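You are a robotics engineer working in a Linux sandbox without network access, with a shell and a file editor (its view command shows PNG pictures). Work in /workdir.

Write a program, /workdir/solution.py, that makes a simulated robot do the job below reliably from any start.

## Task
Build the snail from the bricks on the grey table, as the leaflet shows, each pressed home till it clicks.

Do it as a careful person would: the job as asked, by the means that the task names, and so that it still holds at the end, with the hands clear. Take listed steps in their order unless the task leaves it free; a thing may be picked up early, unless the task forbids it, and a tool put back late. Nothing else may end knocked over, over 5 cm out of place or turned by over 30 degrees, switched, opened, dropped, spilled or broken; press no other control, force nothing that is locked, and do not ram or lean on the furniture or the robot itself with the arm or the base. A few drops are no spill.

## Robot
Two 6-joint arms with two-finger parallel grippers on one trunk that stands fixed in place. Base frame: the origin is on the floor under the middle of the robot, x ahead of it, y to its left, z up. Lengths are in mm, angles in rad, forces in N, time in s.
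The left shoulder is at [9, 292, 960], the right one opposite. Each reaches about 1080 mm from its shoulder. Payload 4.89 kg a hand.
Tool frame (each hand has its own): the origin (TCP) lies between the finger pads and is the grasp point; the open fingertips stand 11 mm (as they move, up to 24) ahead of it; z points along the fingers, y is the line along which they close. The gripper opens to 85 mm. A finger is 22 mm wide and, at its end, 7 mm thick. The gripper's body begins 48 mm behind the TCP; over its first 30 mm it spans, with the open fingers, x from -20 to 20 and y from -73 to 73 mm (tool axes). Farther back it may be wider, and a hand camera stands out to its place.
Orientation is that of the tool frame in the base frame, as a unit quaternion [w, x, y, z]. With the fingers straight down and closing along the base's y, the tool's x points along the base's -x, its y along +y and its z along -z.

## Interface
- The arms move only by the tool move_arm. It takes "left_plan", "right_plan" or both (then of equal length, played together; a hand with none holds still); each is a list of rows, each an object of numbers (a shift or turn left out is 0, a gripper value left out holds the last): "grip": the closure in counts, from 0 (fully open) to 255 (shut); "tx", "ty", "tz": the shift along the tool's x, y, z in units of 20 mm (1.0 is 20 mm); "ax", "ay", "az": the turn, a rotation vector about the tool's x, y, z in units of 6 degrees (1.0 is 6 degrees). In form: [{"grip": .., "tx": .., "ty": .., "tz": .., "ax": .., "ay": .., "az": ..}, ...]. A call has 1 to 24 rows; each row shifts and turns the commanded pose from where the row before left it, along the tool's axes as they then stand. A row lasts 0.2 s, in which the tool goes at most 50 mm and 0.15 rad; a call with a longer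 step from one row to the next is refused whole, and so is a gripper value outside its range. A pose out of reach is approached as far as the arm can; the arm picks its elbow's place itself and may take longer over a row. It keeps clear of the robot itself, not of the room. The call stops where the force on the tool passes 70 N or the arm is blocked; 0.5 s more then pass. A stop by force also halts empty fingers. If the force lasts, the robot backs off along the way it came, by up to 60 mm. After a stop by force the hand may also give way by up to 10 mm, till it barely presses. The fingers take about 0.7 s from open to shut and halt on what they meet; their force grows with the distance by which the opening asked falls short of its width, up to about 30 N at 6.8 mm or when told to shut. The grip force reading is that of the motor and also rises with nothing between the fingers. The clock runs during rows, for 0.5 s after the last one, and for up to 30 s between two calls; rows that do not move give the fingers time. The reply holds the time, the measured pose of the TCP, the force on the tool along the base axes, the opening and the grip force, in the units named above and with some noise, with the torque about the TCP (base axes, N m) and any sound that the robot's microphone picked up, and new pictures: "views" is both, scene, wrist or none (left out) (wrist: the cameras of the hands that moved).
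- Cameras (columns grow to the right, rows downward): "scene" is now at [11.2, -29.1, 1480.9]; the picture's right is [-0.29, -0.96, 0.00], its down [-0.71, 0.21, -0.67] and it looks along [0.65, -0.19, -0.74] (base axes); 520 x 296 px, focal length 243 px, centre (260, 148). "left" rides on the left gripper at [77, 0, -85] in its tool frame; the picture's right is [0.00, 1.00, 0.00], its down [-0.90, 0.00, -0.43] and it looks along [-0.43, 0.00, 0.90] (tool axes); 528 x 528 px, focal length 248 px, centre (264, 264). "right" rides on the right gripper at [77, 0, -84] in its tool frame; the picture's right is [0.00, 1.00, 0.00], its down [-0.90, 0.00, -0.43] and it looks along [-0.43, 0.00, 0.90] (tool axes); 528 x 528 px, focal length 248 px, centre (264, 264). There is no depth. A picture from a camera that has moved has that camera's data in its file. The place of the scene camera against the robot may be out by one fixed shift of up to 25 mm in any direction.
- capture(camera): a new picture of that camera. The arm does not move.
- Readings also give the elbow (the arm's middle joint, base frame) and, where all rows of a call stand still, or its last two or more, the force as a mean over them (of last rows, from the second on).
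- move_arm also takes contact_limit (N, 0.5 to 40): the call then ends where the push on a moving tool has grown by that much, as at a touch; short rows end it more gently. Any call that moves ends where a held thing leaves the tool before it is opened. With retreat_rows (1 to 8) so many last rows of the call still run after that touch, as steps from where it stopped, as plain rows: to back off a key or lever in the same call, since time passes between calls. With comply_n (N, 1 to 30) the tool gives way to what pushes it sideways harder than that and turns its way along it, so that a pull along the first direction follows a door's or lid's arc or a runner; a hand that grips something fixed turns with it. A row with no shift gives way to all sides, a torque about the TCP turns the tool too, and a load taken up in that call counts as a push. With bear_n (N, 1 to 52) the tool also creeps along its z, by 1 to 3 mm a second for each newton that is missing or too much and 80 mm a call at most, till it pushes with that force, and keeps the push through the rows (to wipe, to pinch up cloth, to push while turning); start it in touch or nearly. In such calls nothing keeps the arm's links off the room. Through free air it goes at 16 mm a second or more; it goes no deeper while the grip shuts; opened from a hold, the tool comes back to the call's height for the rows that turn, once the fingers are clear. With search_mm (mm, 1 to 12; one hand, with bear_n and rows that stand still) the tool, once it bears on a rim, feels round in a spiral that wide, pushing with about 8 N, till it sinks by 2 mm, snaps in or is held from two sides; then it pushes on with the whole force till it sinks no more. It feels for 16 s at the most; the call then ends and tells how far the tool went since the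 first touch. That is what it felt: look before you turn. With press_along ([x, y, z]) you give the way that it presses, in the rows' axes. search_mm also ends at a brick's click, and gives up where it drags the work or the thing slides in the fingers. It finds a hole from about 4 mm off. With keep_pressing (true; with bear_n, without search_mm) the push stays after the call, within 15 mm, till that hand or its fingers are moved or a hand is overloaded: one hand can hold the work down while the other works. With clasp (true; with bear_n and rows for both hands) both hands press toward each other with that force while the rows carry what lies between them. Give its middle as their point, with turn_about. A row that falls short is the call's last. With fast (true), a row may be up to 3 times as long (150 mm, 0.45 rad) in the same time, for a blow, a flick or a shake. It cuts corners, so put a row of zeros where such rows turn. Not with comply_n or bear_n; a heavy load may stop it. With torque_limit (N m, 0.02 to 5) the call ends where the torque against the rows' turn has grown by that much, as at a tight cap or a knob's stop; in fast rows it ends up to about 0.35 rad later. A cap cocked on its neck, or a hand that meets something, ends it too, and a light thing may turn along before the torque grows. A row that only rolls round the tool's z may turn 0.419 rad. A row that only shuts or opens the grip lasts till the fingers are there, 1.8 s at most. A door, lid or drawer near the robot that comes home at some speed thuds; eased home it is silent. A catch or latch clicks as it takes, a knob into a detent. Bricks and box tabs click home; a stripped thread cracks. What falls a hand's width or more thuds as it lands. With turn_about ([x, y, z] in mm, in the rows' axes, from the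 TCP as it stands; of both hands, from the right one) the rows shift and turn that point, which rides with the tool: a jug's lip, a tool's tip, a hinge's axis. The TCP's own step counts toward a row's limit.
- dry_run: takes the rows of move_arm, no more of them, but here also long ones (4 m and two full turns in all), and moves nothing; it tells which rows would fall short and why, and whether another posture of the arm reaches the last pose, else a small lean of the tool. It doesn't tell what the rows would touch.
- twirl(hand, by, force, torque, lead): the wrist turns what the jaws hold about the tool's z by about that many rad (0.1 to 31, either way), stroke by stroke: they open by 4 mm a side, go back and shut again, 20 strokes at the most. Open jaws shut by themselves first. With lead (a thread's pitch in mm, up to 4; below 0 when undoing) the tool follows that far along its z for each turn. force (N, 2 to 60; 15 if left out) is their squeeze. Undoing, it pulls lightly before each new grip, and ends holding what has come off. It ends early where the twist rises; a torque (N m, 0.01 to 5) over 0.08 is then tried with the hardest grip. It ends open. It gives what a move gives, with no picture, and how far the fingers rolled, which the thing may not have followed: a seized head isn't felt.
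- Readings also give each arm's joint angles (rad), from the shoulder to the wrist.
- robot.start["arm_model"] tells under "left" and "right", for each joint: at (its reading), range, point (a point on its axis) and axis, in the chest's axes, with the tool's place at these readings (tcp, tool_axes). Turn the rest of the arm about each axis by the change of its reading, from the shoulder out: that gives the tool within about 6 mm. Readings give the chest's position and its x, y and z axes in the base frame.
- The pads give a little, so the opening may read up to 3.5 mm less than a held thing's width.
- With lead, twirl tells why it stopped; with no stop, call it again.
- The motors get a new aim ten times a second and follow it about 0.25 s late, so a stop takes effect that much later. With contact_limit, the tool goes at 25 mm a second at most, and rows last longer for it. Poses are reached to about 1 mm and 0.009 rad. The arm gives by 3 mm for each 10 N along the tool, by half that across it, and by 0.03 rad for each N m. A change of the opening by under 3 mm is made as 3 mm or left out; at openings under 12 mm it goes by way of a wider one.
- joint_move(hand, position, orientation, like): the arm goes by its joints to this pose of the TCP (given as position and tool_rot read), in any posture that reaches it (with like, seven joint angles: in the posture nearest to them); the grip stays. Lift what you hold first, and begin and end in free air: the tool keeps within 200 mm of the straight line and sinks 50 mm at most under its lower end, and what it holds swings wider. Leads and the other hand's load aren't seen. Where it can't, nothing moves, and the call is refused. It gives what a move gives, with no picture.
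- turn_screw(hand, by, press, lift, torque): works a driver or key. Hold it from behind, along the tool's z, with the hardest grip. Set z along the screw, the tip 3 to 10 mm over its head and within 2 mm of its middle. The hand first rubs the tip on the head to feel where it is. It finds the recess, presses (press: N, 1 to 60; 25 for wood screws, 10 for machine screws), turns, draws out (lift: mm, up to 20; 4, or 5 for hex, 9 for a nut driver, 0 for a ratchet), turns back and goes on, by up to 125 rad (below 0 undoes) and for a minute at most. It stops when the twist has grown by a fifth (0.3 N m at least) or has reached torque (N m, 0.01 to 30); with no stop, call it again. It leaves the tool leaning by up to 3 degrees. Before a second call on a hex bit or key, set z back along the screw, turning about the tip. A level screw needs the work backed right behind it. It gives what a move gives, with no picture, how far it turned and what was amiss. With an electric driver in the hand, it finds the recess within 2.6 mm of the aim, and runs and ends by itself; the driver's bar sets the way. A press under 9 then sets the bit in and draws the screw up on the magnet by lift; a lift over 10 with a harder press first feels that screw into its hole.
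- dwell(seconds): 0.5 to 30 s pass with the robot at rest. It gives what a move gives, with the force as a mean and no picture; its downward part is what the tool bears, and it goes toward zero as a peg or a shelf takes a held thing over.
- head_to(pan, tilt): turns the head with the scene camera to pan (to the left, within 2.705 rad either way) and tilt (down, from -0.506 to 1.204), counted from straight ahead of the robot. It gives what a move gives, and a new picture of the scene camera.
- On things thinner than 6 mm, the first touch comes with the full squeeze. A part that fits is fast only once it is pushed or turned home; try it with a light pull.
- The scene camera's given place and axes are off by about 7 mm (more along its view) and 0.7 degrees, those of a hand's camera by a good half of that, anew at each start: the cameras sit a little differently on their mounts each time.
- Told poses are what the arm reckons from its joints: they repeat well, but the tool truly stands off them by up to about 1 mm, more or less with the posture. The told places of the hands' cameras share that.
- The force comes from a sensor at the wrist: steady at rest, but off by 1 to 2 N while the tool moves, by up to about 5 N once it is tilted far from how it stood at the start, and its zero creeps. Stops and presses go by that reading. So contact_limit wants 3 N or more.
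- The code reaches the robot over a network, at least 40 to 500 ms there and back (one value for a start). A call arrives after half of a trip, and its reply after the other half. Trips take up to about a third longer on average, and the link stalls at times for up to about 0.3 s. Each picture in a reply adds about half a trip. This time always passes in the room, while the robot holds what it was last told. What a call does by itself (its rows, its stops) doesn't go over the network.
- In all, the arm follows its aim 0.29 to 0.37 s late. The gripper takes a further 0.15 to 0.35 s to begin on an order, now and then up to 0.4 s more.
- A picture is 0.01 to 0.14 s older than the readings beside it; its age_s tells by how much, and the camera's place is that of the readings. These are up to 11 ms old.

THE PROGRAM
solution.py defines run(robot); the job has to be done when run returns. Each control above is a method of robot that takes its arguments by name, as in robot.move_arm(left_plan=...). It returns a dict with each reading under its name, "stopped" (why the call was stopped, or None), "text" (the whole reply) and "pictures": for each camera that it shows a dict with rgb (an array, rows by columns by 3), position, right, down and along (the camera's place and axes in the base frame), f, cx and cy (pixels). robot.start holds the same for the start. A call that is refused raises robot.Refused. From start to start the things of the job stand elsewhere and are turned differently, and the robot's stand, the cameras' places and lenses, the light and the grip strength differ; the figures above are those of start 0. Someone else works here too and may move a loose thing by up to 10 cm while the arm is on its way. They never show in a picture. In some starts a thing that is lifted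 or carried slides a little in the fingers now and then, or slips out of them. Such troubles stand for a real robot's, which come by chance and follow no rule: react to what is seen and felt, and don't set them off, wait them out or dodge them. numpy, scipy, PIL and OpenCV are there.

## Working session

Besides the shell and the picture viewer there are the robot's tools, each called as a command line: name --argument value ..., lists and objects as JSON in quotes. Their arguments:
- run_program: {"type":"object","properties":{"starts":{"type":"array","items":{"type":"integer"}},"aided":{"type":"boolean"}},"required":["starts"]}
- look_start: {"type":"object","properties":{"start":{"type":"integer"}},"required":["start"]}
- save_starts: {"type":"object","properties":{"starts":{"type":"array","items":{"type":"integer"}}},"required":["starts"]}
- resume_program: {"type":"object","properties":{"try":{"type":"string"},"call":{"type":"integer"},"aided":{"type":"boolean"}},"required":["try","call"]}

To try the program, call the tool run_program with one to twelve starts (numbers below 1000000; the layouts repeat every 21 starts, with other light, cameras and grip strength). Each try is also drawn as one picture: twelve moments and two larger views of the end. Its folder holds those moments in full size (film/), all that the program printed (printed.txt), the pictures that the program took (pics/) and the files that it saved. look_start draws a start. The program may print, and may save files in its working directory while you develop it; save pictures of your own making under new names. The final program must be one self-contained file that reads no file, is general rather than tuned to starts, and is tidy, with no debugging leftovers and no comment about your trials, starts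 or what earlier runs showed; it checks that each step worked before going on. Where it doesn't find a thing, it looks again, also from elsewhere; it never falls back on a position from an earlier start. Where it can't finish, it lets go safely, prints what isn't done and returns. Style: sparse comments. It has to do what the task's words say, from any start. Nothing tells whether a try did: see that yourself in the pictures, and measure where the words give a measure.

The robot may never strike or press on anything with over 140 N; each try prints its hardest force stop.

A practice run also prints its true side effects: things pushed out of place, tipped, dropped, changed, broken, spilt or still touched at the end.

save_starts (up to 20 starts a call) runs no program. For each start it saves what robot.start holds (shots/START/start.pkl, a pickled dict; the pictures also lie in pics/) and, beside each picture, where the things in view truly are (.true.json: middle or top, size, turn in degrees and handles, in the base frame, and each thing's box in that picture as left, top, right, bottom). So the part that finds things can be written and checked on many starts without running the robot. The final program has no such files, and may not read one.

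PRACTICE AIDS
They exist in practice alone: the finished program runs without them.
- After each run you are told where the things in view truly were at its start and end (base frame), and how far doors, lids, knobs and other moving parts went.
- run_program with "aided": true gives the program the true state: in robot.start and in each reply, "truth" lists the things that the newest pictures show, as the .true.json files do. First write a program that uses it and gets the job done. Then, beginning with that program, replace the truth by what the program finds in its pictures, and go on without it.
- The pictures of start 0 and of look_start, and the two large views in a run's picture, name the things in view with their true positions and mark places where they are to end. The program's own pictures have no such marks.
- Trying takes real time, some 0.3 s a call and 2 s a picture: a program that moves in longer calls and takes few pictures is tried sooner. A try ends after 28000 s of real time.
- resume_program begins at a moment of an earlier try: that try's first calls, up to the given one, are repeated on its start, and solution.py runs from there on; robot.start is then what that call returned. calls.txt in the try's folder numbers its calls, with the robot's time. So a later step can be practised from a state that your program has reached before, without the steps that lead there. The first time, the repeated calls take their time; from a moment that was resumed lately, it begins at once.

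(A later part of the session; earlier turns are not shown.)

View /workdir/pics/scenes.png

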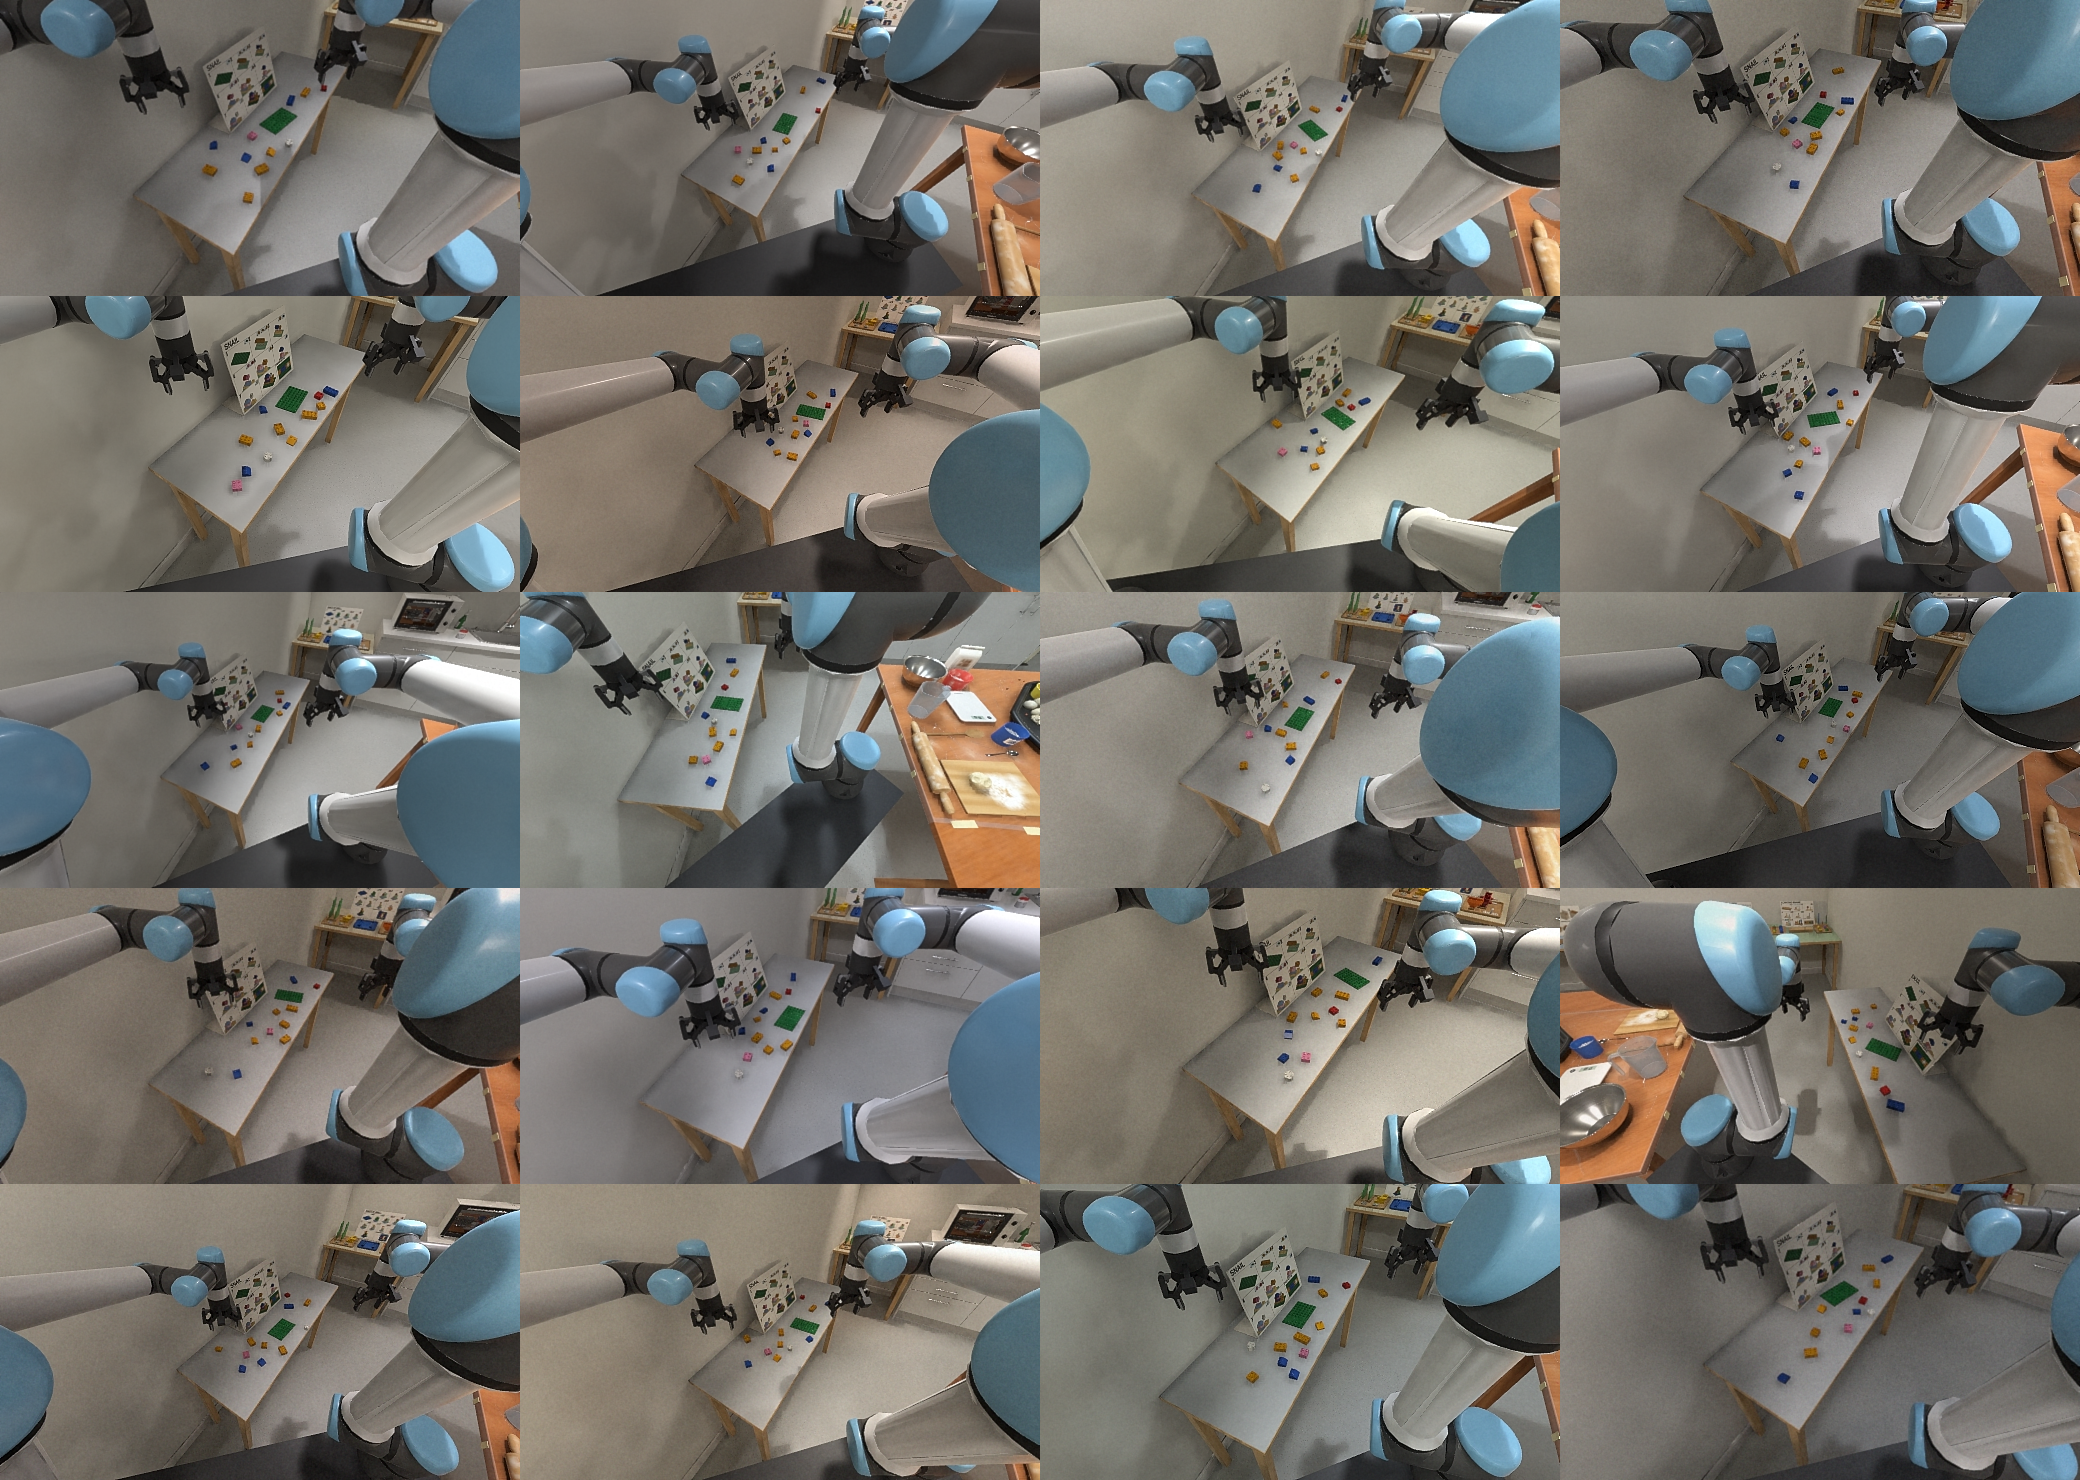

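```bash
mkdir -p /workdir/dev; cd /workdir; cat > dev/lib0.py <<'EOF'
import numpy as np, cv2, pickle, time
from scipy.spatial.transform import Rotation as Rot

def quat2R(q):
    return Rot.from_quat([q[1], q[2], q[3], q[0]]).as_matrix()
def R2quat(R):
    q = Rot.from_matrix(R).as_quat(); return [float(q[3]), float(q[0]), float(q[1]), float(q[2])]
def down(yaw):
    c, s = np.cos(yaw), np.sin(yaw)
    return np.array([[-c, -s, 0], [-s, c, 0], [0, 0, -1.0]])
CAM_P = np.array([77., 0, -84.5])
CAM_R = np.array([[0, 1, 0], [-0.9018, 0, -0.4322], [-0.4322, 0, 0.9018]]).T

class Bot:
    def __init__(s, robot):
        s.r = robot; s.last = robot.start; s.log = []
    def pose(s, h):
        return np.array(s.last[h + '_position']), quat2R(s.last[h + '_tool_rot'])
    def rows(s, p0, R0, p1, R1, step=45., astep=0.14, grip=None):
        rv = Rot.from_matrix(R0.T @ R1).as_rotvec()
        n = int(max(1, np.ceil(np.linalg.norm(p1 - p0) / step), np.ceil(np.linalg.norm(rv) / astep)))
        out = []
        for i in range(n):
            Ri = R0 @ Rot.from_rotvec(rv * i / n).as_matrix()
            t = Ri.T @ (p1 - p0) / n / 20
            a = np.degrees(rv / n) / 6
            row = dict(tx=float(t[0]), ty=float(t[1]), tz=float(t[2]), ax=float(a[0]), ay=float(a[1]), az=float(a[2]))
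            if grip is not None: row['grip'] = grip
            out.append(row)
        return out
    def call(s, h, rows, **kw):
        s.last = s.r.move_arm(**{h + '_plan': rows}, **kw)
        return s.last
    def go(s, h, p, R, step=45., grip=None, **kw):
        p0, R0 = s.pose(h)
        rows = s.rows(p0, R0, np.array(p, float), R, step, grip=grip)
        while len(rows) > 24:
            s.call(h, rows[:24]); rows = rows[24:]
        r = s.call(h, rows, **kw)
        p1, R1 = s.pose(h)
        print('go', h, np.round(p, 1), 'err', np.round(p1 - p, 1), np.round(Rot.from_matrix(R1 @ R.T).as_rotvec(), 4), 'stop', r['stopped'], 't', r['time_s'], 'q', r[h + '_joint angles'])
        return r
    def snap(s, h, name):
        r = s.r.capture(camera=h)
        pickle.dump(r, open(name + '.pkl', 'wb'))
        return r
EOF
cat > dev/e1.py <<'EOF'
def look_pose(cp, target):
    a = target - cp; a /= np.linalg.norm(a)
    r = np.cross(a, [0, 0, 1.]); r /= np.linalg.norm(r)
    r = -r
    d = np.cross(a, r)
    C = np.array([r, d, a]).T
    R = C @ CAM_R.T
    return cp - R @ CAM_P, R

def run(robot):
    b = Bot(robot)
    print(robot.start.get('truth'))
    L = np.array([892., -156, 887]); yaw = np.radians(-48)
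    u = np.array([np.cos(yaw), np.sin(yaw), 0]); n = np.array([u[1], -u[0], 0])
    h = 'right'
    p, R = b.pose('left')
    b.go('left', [450, 350, 1100], R)
    k = 0
    for du, dz, dist in [(0, 0, 300), (-110, 50, 190), (0, 50, 190), (110, 50, 190), (110, -50, 190), (0, -50, 190), (-110, -50, 190)]:
        t = L + u * du + np.array([0, 0, dz]) + n * (-dz * 0.25 + 25)
        cp = t + dist * (n * np.cos(0.35) + np.array([0, 0, np.sin(0.35)]))
        a = n * -np.cos(0.7) + np.array([0, 0, -np.sin(0.7)])
        p, R = look_pose(cp, cp + a)
        p0, R0 = b.pose(h)
        d = robot.dry_run(right_plan=b.rows(p0, R0, p, R, 400, 1.0))
        print(d['text'])
        print(p, R)
        if p[2] < 800: continue
        r = b.go(h, p, R)
        if k == 0: print(r['text']); print(r.keys())
        c = b.snap(h, f'leaf{k}'); k += 1
    print(c.keys(), c['text'])
EOF
cat dev/lib0.py dev/e1.py > solution.py
python3 - <<'EOF'
import sys; sys.path.insert(0,'/workdir')
from solution import *
L = np.array([892., -156, 887]); yaw = np.radians(-48)
u = np.array([np.cos(yaw), np.sin(yaw), 0]); n = np.array([u[1], -u[0], 0])
for du, dz, dist in [(0, 0, 300), (-110, 50, 190),(110, -50, 190)]:
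        t = L + u * du + np.array([0, 0, dz]) + n * (-dz * 0.25 + 25)
        cp = t + dist * (n * np.cos(0.35) + np.array([0, 0, np.sin(0.35)]))
        a = n * -np.cos(0.7) + np.array([0, 0, -np.sin(0.7)])
        p,R=look_pose(cp, cp + a)
        print(cp,p,R.round(2), (p-L)@n)
print(down(0))
EOF
```

```text
[ 663.99438814 -361.29717504  989.86934224] [ 741.98166667 -291.07711405  944.51626918] [[-0.68 -0.67  0.31]
 [-0.61  0.74  0.28]
 [-0.41  0.   -0.91]] 201.86957936384243
[ 676.46922854 -202.04517804 1002.15058342] [ 754.45650708 -131.82511704  956.79751036] [[-0.68 -0.67  0.31]
 [-0.61  0.74  0.28]
 [-0.41  0.   -0.91]] 86.03858095063077
[ 805.0993413  -382.2653048   902.15058342] [ 883.08661984 -312.0452438   856.79751036] [[-0.68 -0.67  0.31]
 [-0.61  0.74  0.28]
 [-0.41  0.   -0.91]] 111.0385809506307
[[-1. -0.  0.]
 [-0.  1.  0.]
 [ 0.  0. -1.]]
```

```bash
cd /workdir; python3 - <<'EOF'
s=open('dev/e1.py').read()
s=s.replace("a = n * -np.cos(0.7) + np.array([0, 0, -np.sin(0.7)])","a = n * -np.cos(0.12) + np.array([0, 0, -np.sin(0.12)])")
s=s.replace("[(0, 0, 300), (-110, 50, 190), (0, 50, 190), (110, 50, 190), (110, -50, 190), (0, -50, 190), (-110, -50, 190)]","[(0, 0, 300), (-130, 60, 160), (0, 60, 160), (130, 60, 160), (130, -60, 160), (0, -60, 160), (-130, -60, 160)]")
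s=s.replace("np.cos(0.35)","np.cos(0.42)").replace("np.sin(0.35)","np.sin(0.42)")
open('dev/e1.py','w').write(s)
EOF
cat dev/lib0.py dev/e1.py > solution.py
python3 - <<'EOF'
import sys; sys.path.insert(0,'/workdir')
from solution import *
L = np.array([892., -156, 887]); yaw = np.radians(-48)
u = np.array([np.cos(yaw), np.sin(yaw), 0]); n = np.array([u[1], -u[0], 0])
for du, dz, dist in [(0, 0, 300), (-110, 60, 160),(110, -60, 160)]:
        t = L + u * du + np.array([0, 0, dz]) + n * (-dz * 0.25 + 25)
        cp = t + dist * (n * np.cos(0.42) + np.array([0, 0, np.sin(0.42)]))
        a = n * -np.cos(0.12) + np.array([0, 0, -np.sin(0.12)])
        p,R=look_pose(cp, cp + a)
        print(cp,p,R.round(2), (p-L)@n)
EOF
```

```text
[ 669.854183   -356.02099205 1009.32813592] [ 753.55817349 -280.65358049 1028.90284073] [[-0.4  -0.67  0.63]
 [-0.36  0.74  0.56]
 [-0.84  0.   -0.54]] 186.29185290158335
[ 702.39501365 -178.70149627 1012.24167249] [ 786.09900414 -103.33408471 1031.8163773 ] [[-0.4  -0.67  0.63]
 [-0.36  0.74  0.56]
 [-0.84  0.   -0.54]] 43.459401257860236
[ 827.30940229 -362.26727606  892.24167249] [ 911.01339277 -286.89986451  911.8163773 ] [[-0.4  -0.67  0.63]
 [-0.36  0.74  0.56]
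 [-0.84  0.   -0.54]] 73.45940125786024
```

```bash
cd /workdir; sed -i 's/, 160)/, 185)/g' dev/e1.py; cat dev/lib0.py dev/e1.py > solution.py
```

```text
(no output)
```

run_program --starts '[2]' --aided true

```text
start 2: the program ran to its end; ended at 15 s after 22 calls; force stops 0; side effects: none; picture: runs/003_start2/film.png
truly, at the start (base frame, mm): green base plate middle [781.0, -348.0, 745.0], turned -163.0 degrees; yellow two-by-two sloped brick middle [641.0, -246.0, 752.0], turned 81.0 degrees; yellow two-by-four brick middle [951.0, -425.0, 752.0], turned 34.0 degrees; yellow two-by-three brick middle [648.0, -117.0, 752.0], turned -156.0 degrees; blue two-by-four brick middle [1006.0, -660.0, 752.0], turned -40.0 degrees; yellow two-by-two brick middle [497.0, -156.0, 752.0], turned -174.0 degrees; red two-by-two brick middle [906.0, -572.0, 752.0], turned 117.0 degrees; pink two-by-two brick middle [693.0, -213.0, 752.0], turned -58.0 degrees; yellow two-by-three brick middle [714.0, -147.0, 752.0], turned 161.0 degrees; blue two-by-two sloped brick middle [498.0, 11.0, 752.0], turned 63.0 degrees; blue two-by-two sloped brick middle [578.0, -101.0, 752.0], turned -42.0 degrees; white round brick middle [604.0, -313.0, 752.0], turned -119.0 degrees; snail leaflet middle [892.0, -156.0, 887.0], turned -48.0 degrees
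truly, at the end (base frame, mm): green base plate middle [781.0, -348.0, 745.0], turned -163.0 degrees; yellow two-by-two sloped brick middle [641.0, -246.0, 752.0], turned 81.0 degrees; yellow two-by-four brick middle [951.0, -425.0, 752.0], turned 34.0 degrees; yellow two-by-three brick middle [648.0, -117.0, 752.0], turned -156.0 degrees; yellow two-by-two brick middle [497.0, -156.0, 752.0], turned -174.0 degrees; red two-by-two brick middle [906.0, -572.0, 752.0], turned 117.0 degrees; pink two-by-two brick middle [693.0, -213.0, 752.0], turned -58.0 degrees; yellow two-by-three brick middle [714.0, -147.0, 752.0], turned 161.0 degrees; blue two-by-two sloped brick middle [498.0, 11.0, 752.0], turned 63.0 degrees; blue two-by-two sloped brick middle [578.0, -101.0, 752.0], turned -42.0 degrees; white round brick middle [604.0, -313.0, 752.0], turned -119.0 degrees; snail leaflet middle [892.0, -156.0, 887.0], turned -48.0 degrees
ed', 'text', 'time_s', 'left_position', 'left_tool_rot', 'left_wrist_force', 'left_moment', 'left_finger_gap', 'left_grasp_force', 'left_joint angles', 'left_elbow', 'right_position', 'right_tool_rot', 'right_wrist_force', 'right_moment', 'right_finger_gap', 'right_grasp_force', 'right_joint angles', 'right_elbow', "right joints allow a turn about the tool's z of", 'chest position', 'chest axes', 'head pan, tilt', 'stops so far', 'truth', 'pictures'])
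every row is in reach
[ 755.75245898 -103.74558211 1042.01038863] [[-0.39910471 -0.66913061  0.62689855]
 [-0.3593555   0.74314483  0.56446199]
 [-0.84357521  0.         -0.53704836]]
go right [ 755.8 -103.7 1042. ] err [-0.4  0.3  0.3] [-0.0019 -0.0017 -0.0022] stop None t 6.1 q [0.086, 0.461, 0.0, 1.789, 3.15, 1.04, -0.386]
every row is in reach
[ 842.73943781 -200.35440942 1042.01038863] [[-0.39910471 -0.66913061  0.62689855]
 [-0.3593555   0.74314483  0.56446199]
 [-0.84357521  0.         -0.53704836]]
go right [ 842.7 -200.4 1042. ] err [ 0.2  0.9 -0.1] [ 0.0062 -0.0036  0.0071] stop None t 7.8 q [-0.084, 0.574, 0.0, 1.593, 2.991, 0.897, -0.52]
every row is in reach
[ 929.72641663 -296.96323673 1042.01038863] [[-0.39910471 -0.66913061  0.62689855]
 [-0.3593555   0.74314483  0.56446199]
 [-0.84357521  0.         -0.53704836]]
go right [ 929.7 -297.  1042. ] err [-0.1 -0.3 -0.2] [-0.0025 -0.     -0.0018] stop None t 9.6 q [-0.206, 0.723, 0.0, 1.311, 2.78, 0.824, -0.635]
every row is in reach
[ 907.43207187 -317.03715493  922.01038863] [[-0.39910471 -0.66913061  0.62689855]
 [-0.3593555   0.74314483  0.56446199]
 [-0.84357521  0.         -0.53704836]]
go right [ 907.4 -317.   922. ] err [-0.3  0.5  0.9] [-0.0025 -0.0048 -0.0028] stop None t 11.3 q [-0.241, 0.833, 0.0, 1.463, 3.025, 0.801, -0.667]
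every row is in reach
[ 820.44509304 -220.42832761  922.01038863] [[-0.39910471 -0.66913061  0.62689855]
 [-0.3593555   0.74314483  0.56446199]
 [-0.84357521  0.         -0.53704836]]
go right [ 820.4 -220.4  922. ] err [ 0.5 -0.8  0.4] [0.0009 0.0031 0.0028] stop None t 13.0 q [-0.119, 0.71, 0.0, 1.735, 3.245, 0.88, -0.553]
every row is in reach
[ 733.45811422 -123.8195003   922.01038863] [[-0.39910471 -0.66913061  0.62689855]
 [-0.3593555   0.74314483  0.56446199]
 [-0.84357521  0.         -0.53704836]]
go right [ 733.5 -123.8  922. ] err [-0.3 -0.7  0.6] [ 0.0008  0.0012 -0.0001] stop None t 14.7 q [0.047, 0.63, 0.0, 1.932, 3.442, 1.007, -0.414]
dict_keys(['stopped', 'text', 'taken', 'truth', 'pictures']) taken
```

```bash
cd /workdir; ls -R runs/003_start2 | head -70; cut -c1-600 runs/003_start2/printed.txt | head -40; cat runs/003_start2/calls.txt | cut -c1-200
```

```text
runs/003_start2:
calls.txt
film
film.png
leaf0.pkl
leaf1.pkl
leaf2.pkl
leaf3.pkl
leaf4.pkl
leaf5.pkl
leaf6.pkl
pics
printed.txt
solution.py

runs/003_start2/film:
00_0s.png
01_0s.png
02_6s.png
03_6s.png
04_6s.png
05_6s.png
06_11s.png
07_11s.png
08_11s.png
09_11s.png
10_15s.png
11_15s.png

runs/003_start2/pics:
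000_left.json
000_left.png
000_right.json
000_right.png
000_scene.json
000_scene.png
004_right.json
004_right.png
008_right.json
008_right.png
011_right.json
011_right.png
014_right.json
014_right.png
018_right.json
018_right.png
021_right.json
021_right.png
024_right.json
024_right.png
[{'name': 'green base plate', 'centre': [781.0, -348.0, 745.0], 'size': [160.0, 96.0, 11.0], 'yaw': -163.0, 'tilt': 0, 'foot_top_z': [740.0, 751.0]}, {'name': 'yellow two-by-two sloped brick', 'centre': [641.0, -246.0, 752.0], 'size': [32.0, 32.0, 23.0], 'yaw': 81.0, 'tilt': 0, 'foot_top_z': [740.0, 763.0]}, {'name': 'yellow two-by-four brick', 'centre': [951.0, -425.0, 752.0], 'size': [64.0, 32.0, 23.0], 'yaw': 34.0, 'tilt': 0, 'foot_top_z': [740.0, 763.0]}, {'name': 'yellow two-by-three brick', 'centre': [648.0, -117.0, 752.0], 'size': [48.0, 32.0, 23.0], 'yaw': -156.0, 'tilt': 0, 'foot_top_
go left [ 450  350 1100] err [  76.  -205.2  -61.4] [-0.006 -0.004  0.   ] stop stopped in row 5 (left hand): the arm was blocked; the commanded pose is now the measured one t 1.4 q [0.281, 0.105, 0.0, 1.731, 1.841, 1.566, 0.281]
every row is in reach
[ 753.55817349 -280.65358049 1028.90284073] [[-0.39910471 -0.66913061  0.62689855]
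 [-0.3593555   0.74314483  0.56446199]
 [-0.84357521  0.         -0.53704836]]
go right [ 753.6 -280.7 1028.9] err [-0.3 -0.4  0.1] [-0.0015  0.0051 -0.0025] stop None t 4.2 q [-0.244, 0.377, 0.0, 1.92, 3.014, 0.801, -0.672]
time_s: 4.2
left_position: [526.2, 144.8, 1038.6]
left_tool_rot: [0.002, 0.0, 1.0, -0.003]
left_wrist_force: [0.1, 0.1, 0.0]
left_moment: [-0.04, 0.03, 0.01]
left_finger_gap: 85.1
left_grasp_force: 0.1
left_joint angles: [0.283, 0.105, 0.0, 1.731, 1.841, 1.567, 0.281]
left_elbow: [100.9, 401.0, 1382.9]
right_position: [753.3, -281.1, 1029.0]
right_tool_rot: [0.447, -0.313, 0.82, 0.172]
right_wrist_force: [-0.4, 6.2, 3.3]
right_moment: [-0.75, 0.33, -0.54]
right_finger_gap: 85.1
right_grasp_force: 0.0
right_joint angles: [-0.244, 0.377, 0.0, 1.92, 3.014, 0.801, -0.672]
right_elbow: [214.0, -451.0, 1355.1]
right joints allow a turn about the tool's z of: [3.665, -2.269]
chest position: [-0.2, -0.0, 960.2]
chest axes: [[1.0, 0.0001, -0.0001], [-0.0001, 1.0, 0.0], [0.0001, 0.0, 1.0]]
head pan, tilt: [-0.311, 0.815]
stops so far: 1
dict_keys(['stopped', 'text', 'time_s', 'left_position', 'left_tool_rot', 'left_wrist_force', 'left_moment', 'left_finger_gap', 'left_grasp_force', 'left_joint angles', 'left_elbow', 'right_position', 'right_tool_rot', 'right_wrist_force', 'right_moment', 'right_finger_gap', 'right_grasp_force', 'right_joint angles', 'right_elbow', "right joints allow a turn about the tool's z of", 'chest position', 'chest axes', 'head pan, tilt', 'stops so far', 'truth', 'pictures'])
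every row is in reach
[ 755.75245898 -103.74558211 1042.01038863] [[-0.39910471 -0.66913061  0.62689855]
 [-0.3593555   0.74314483  0.56446199]
 [-0.84357521  0.         -0.53704836]]
go right [ 755.8 -103.7 1042. ] err [-0.4  0.3  0.3] [-0.0019 -0.0017 -0.0022] stop None t 6.1 q [0.086, 0.461, 0.0, 1.789, 3.15, 1.04, -0.386]
every row is in reach
[ 842.73943781 -200.35440942 1042.01038863] [[-0.39910471 -0.66913061  0.62689855]
 [-0.3593555   0.74314483  0.56446199]
 [-0.84357521  0.         -0.53704836]]
go right [ 842.7 -200.4 1042. ] err [ 0.2  0.9 -0.1] [ 0.0062 -0.0036  0.0071] stop None t 7.8 q [-0.084, 0.574, 0.0, 1.593, 2.991, 0.897, -0.52]
1 1.4 s move_arm
2 1.6 s dry_run
3 4.2 s move_arm
4 4.3 s capture
5 4.5 s dry_run
6 6.1 s move_arm
7 6.2 s capture
8 6.4 s dry_run
9 7.8 s move_arm
10 8.0 s capture
11 8.1 s dry_run
12 9.6 s move_arm
13 9.7 s capture
14 9.9 s dry_run
15 11.3 s move_arm
16 11.4 s capture
17 11.6 s dry_run
18 13.0 s move_arm
19 13.1 s capture
20 13.3 s dry_run
21 14.7 s move_arm
22 14.8 s capture
```

View /workdir/runs/003_start2/film.png

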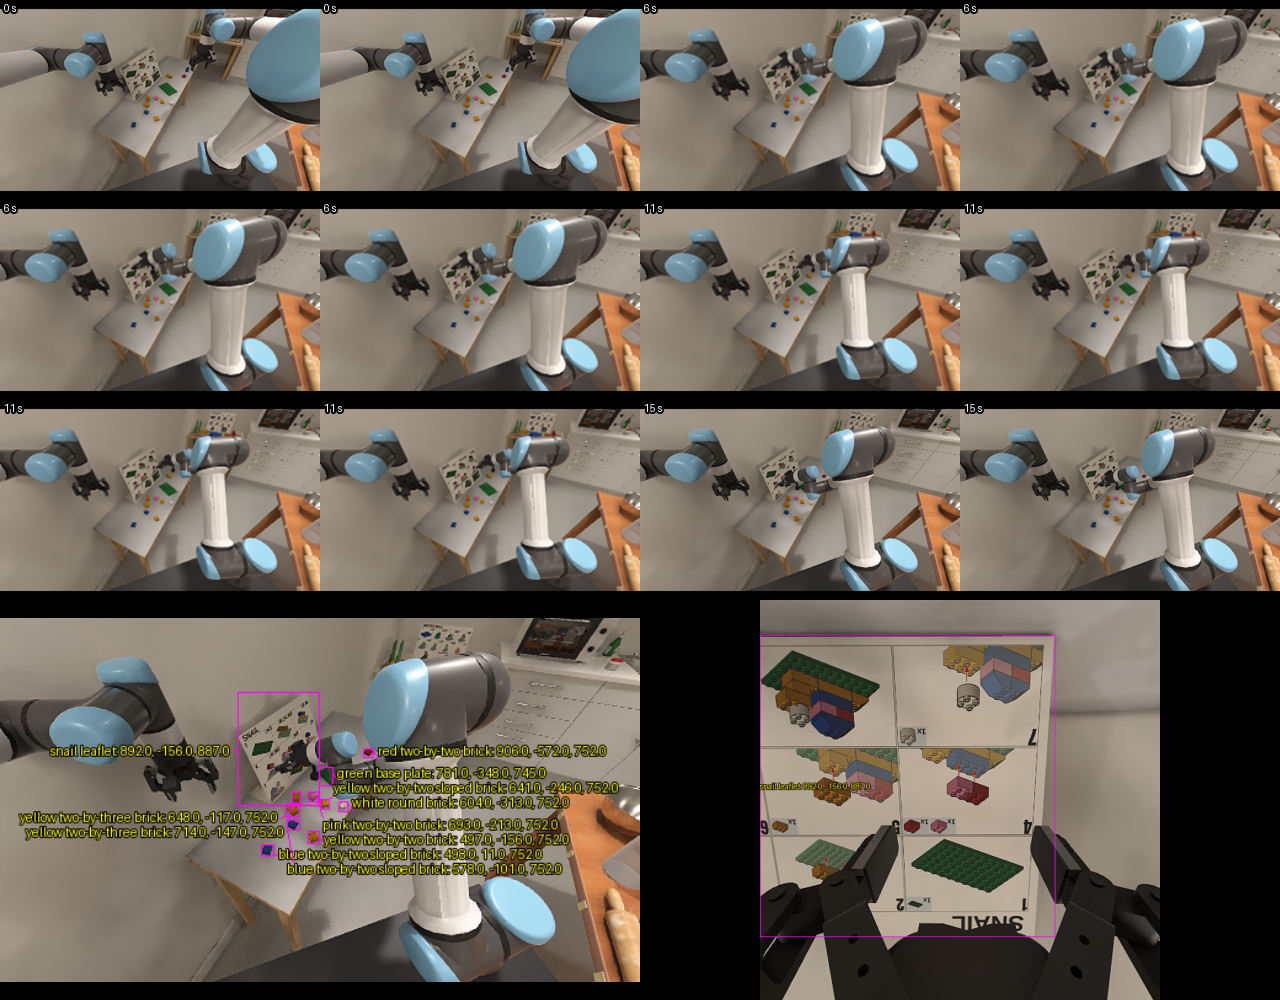

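```bash
cd /workdir; python3 - <<'EOF'
import pickle, numpy as np, cv2
ims=[]
for k in range(7):
    r=pickle.load(open(f'runs/003_start2/leaf{k}.pkl','rb'))
    im=r['pictures']['right']['rgb'][::-1,::-1]
    cv2.imwrite(f'pics/leaf{k}.png',cv2.resize(im[:,:,::-1],None,fx=2.4,fy=2.4,interpolation=cv2.INTER_CUBIC))
EOF
```

```text
(no output)
```

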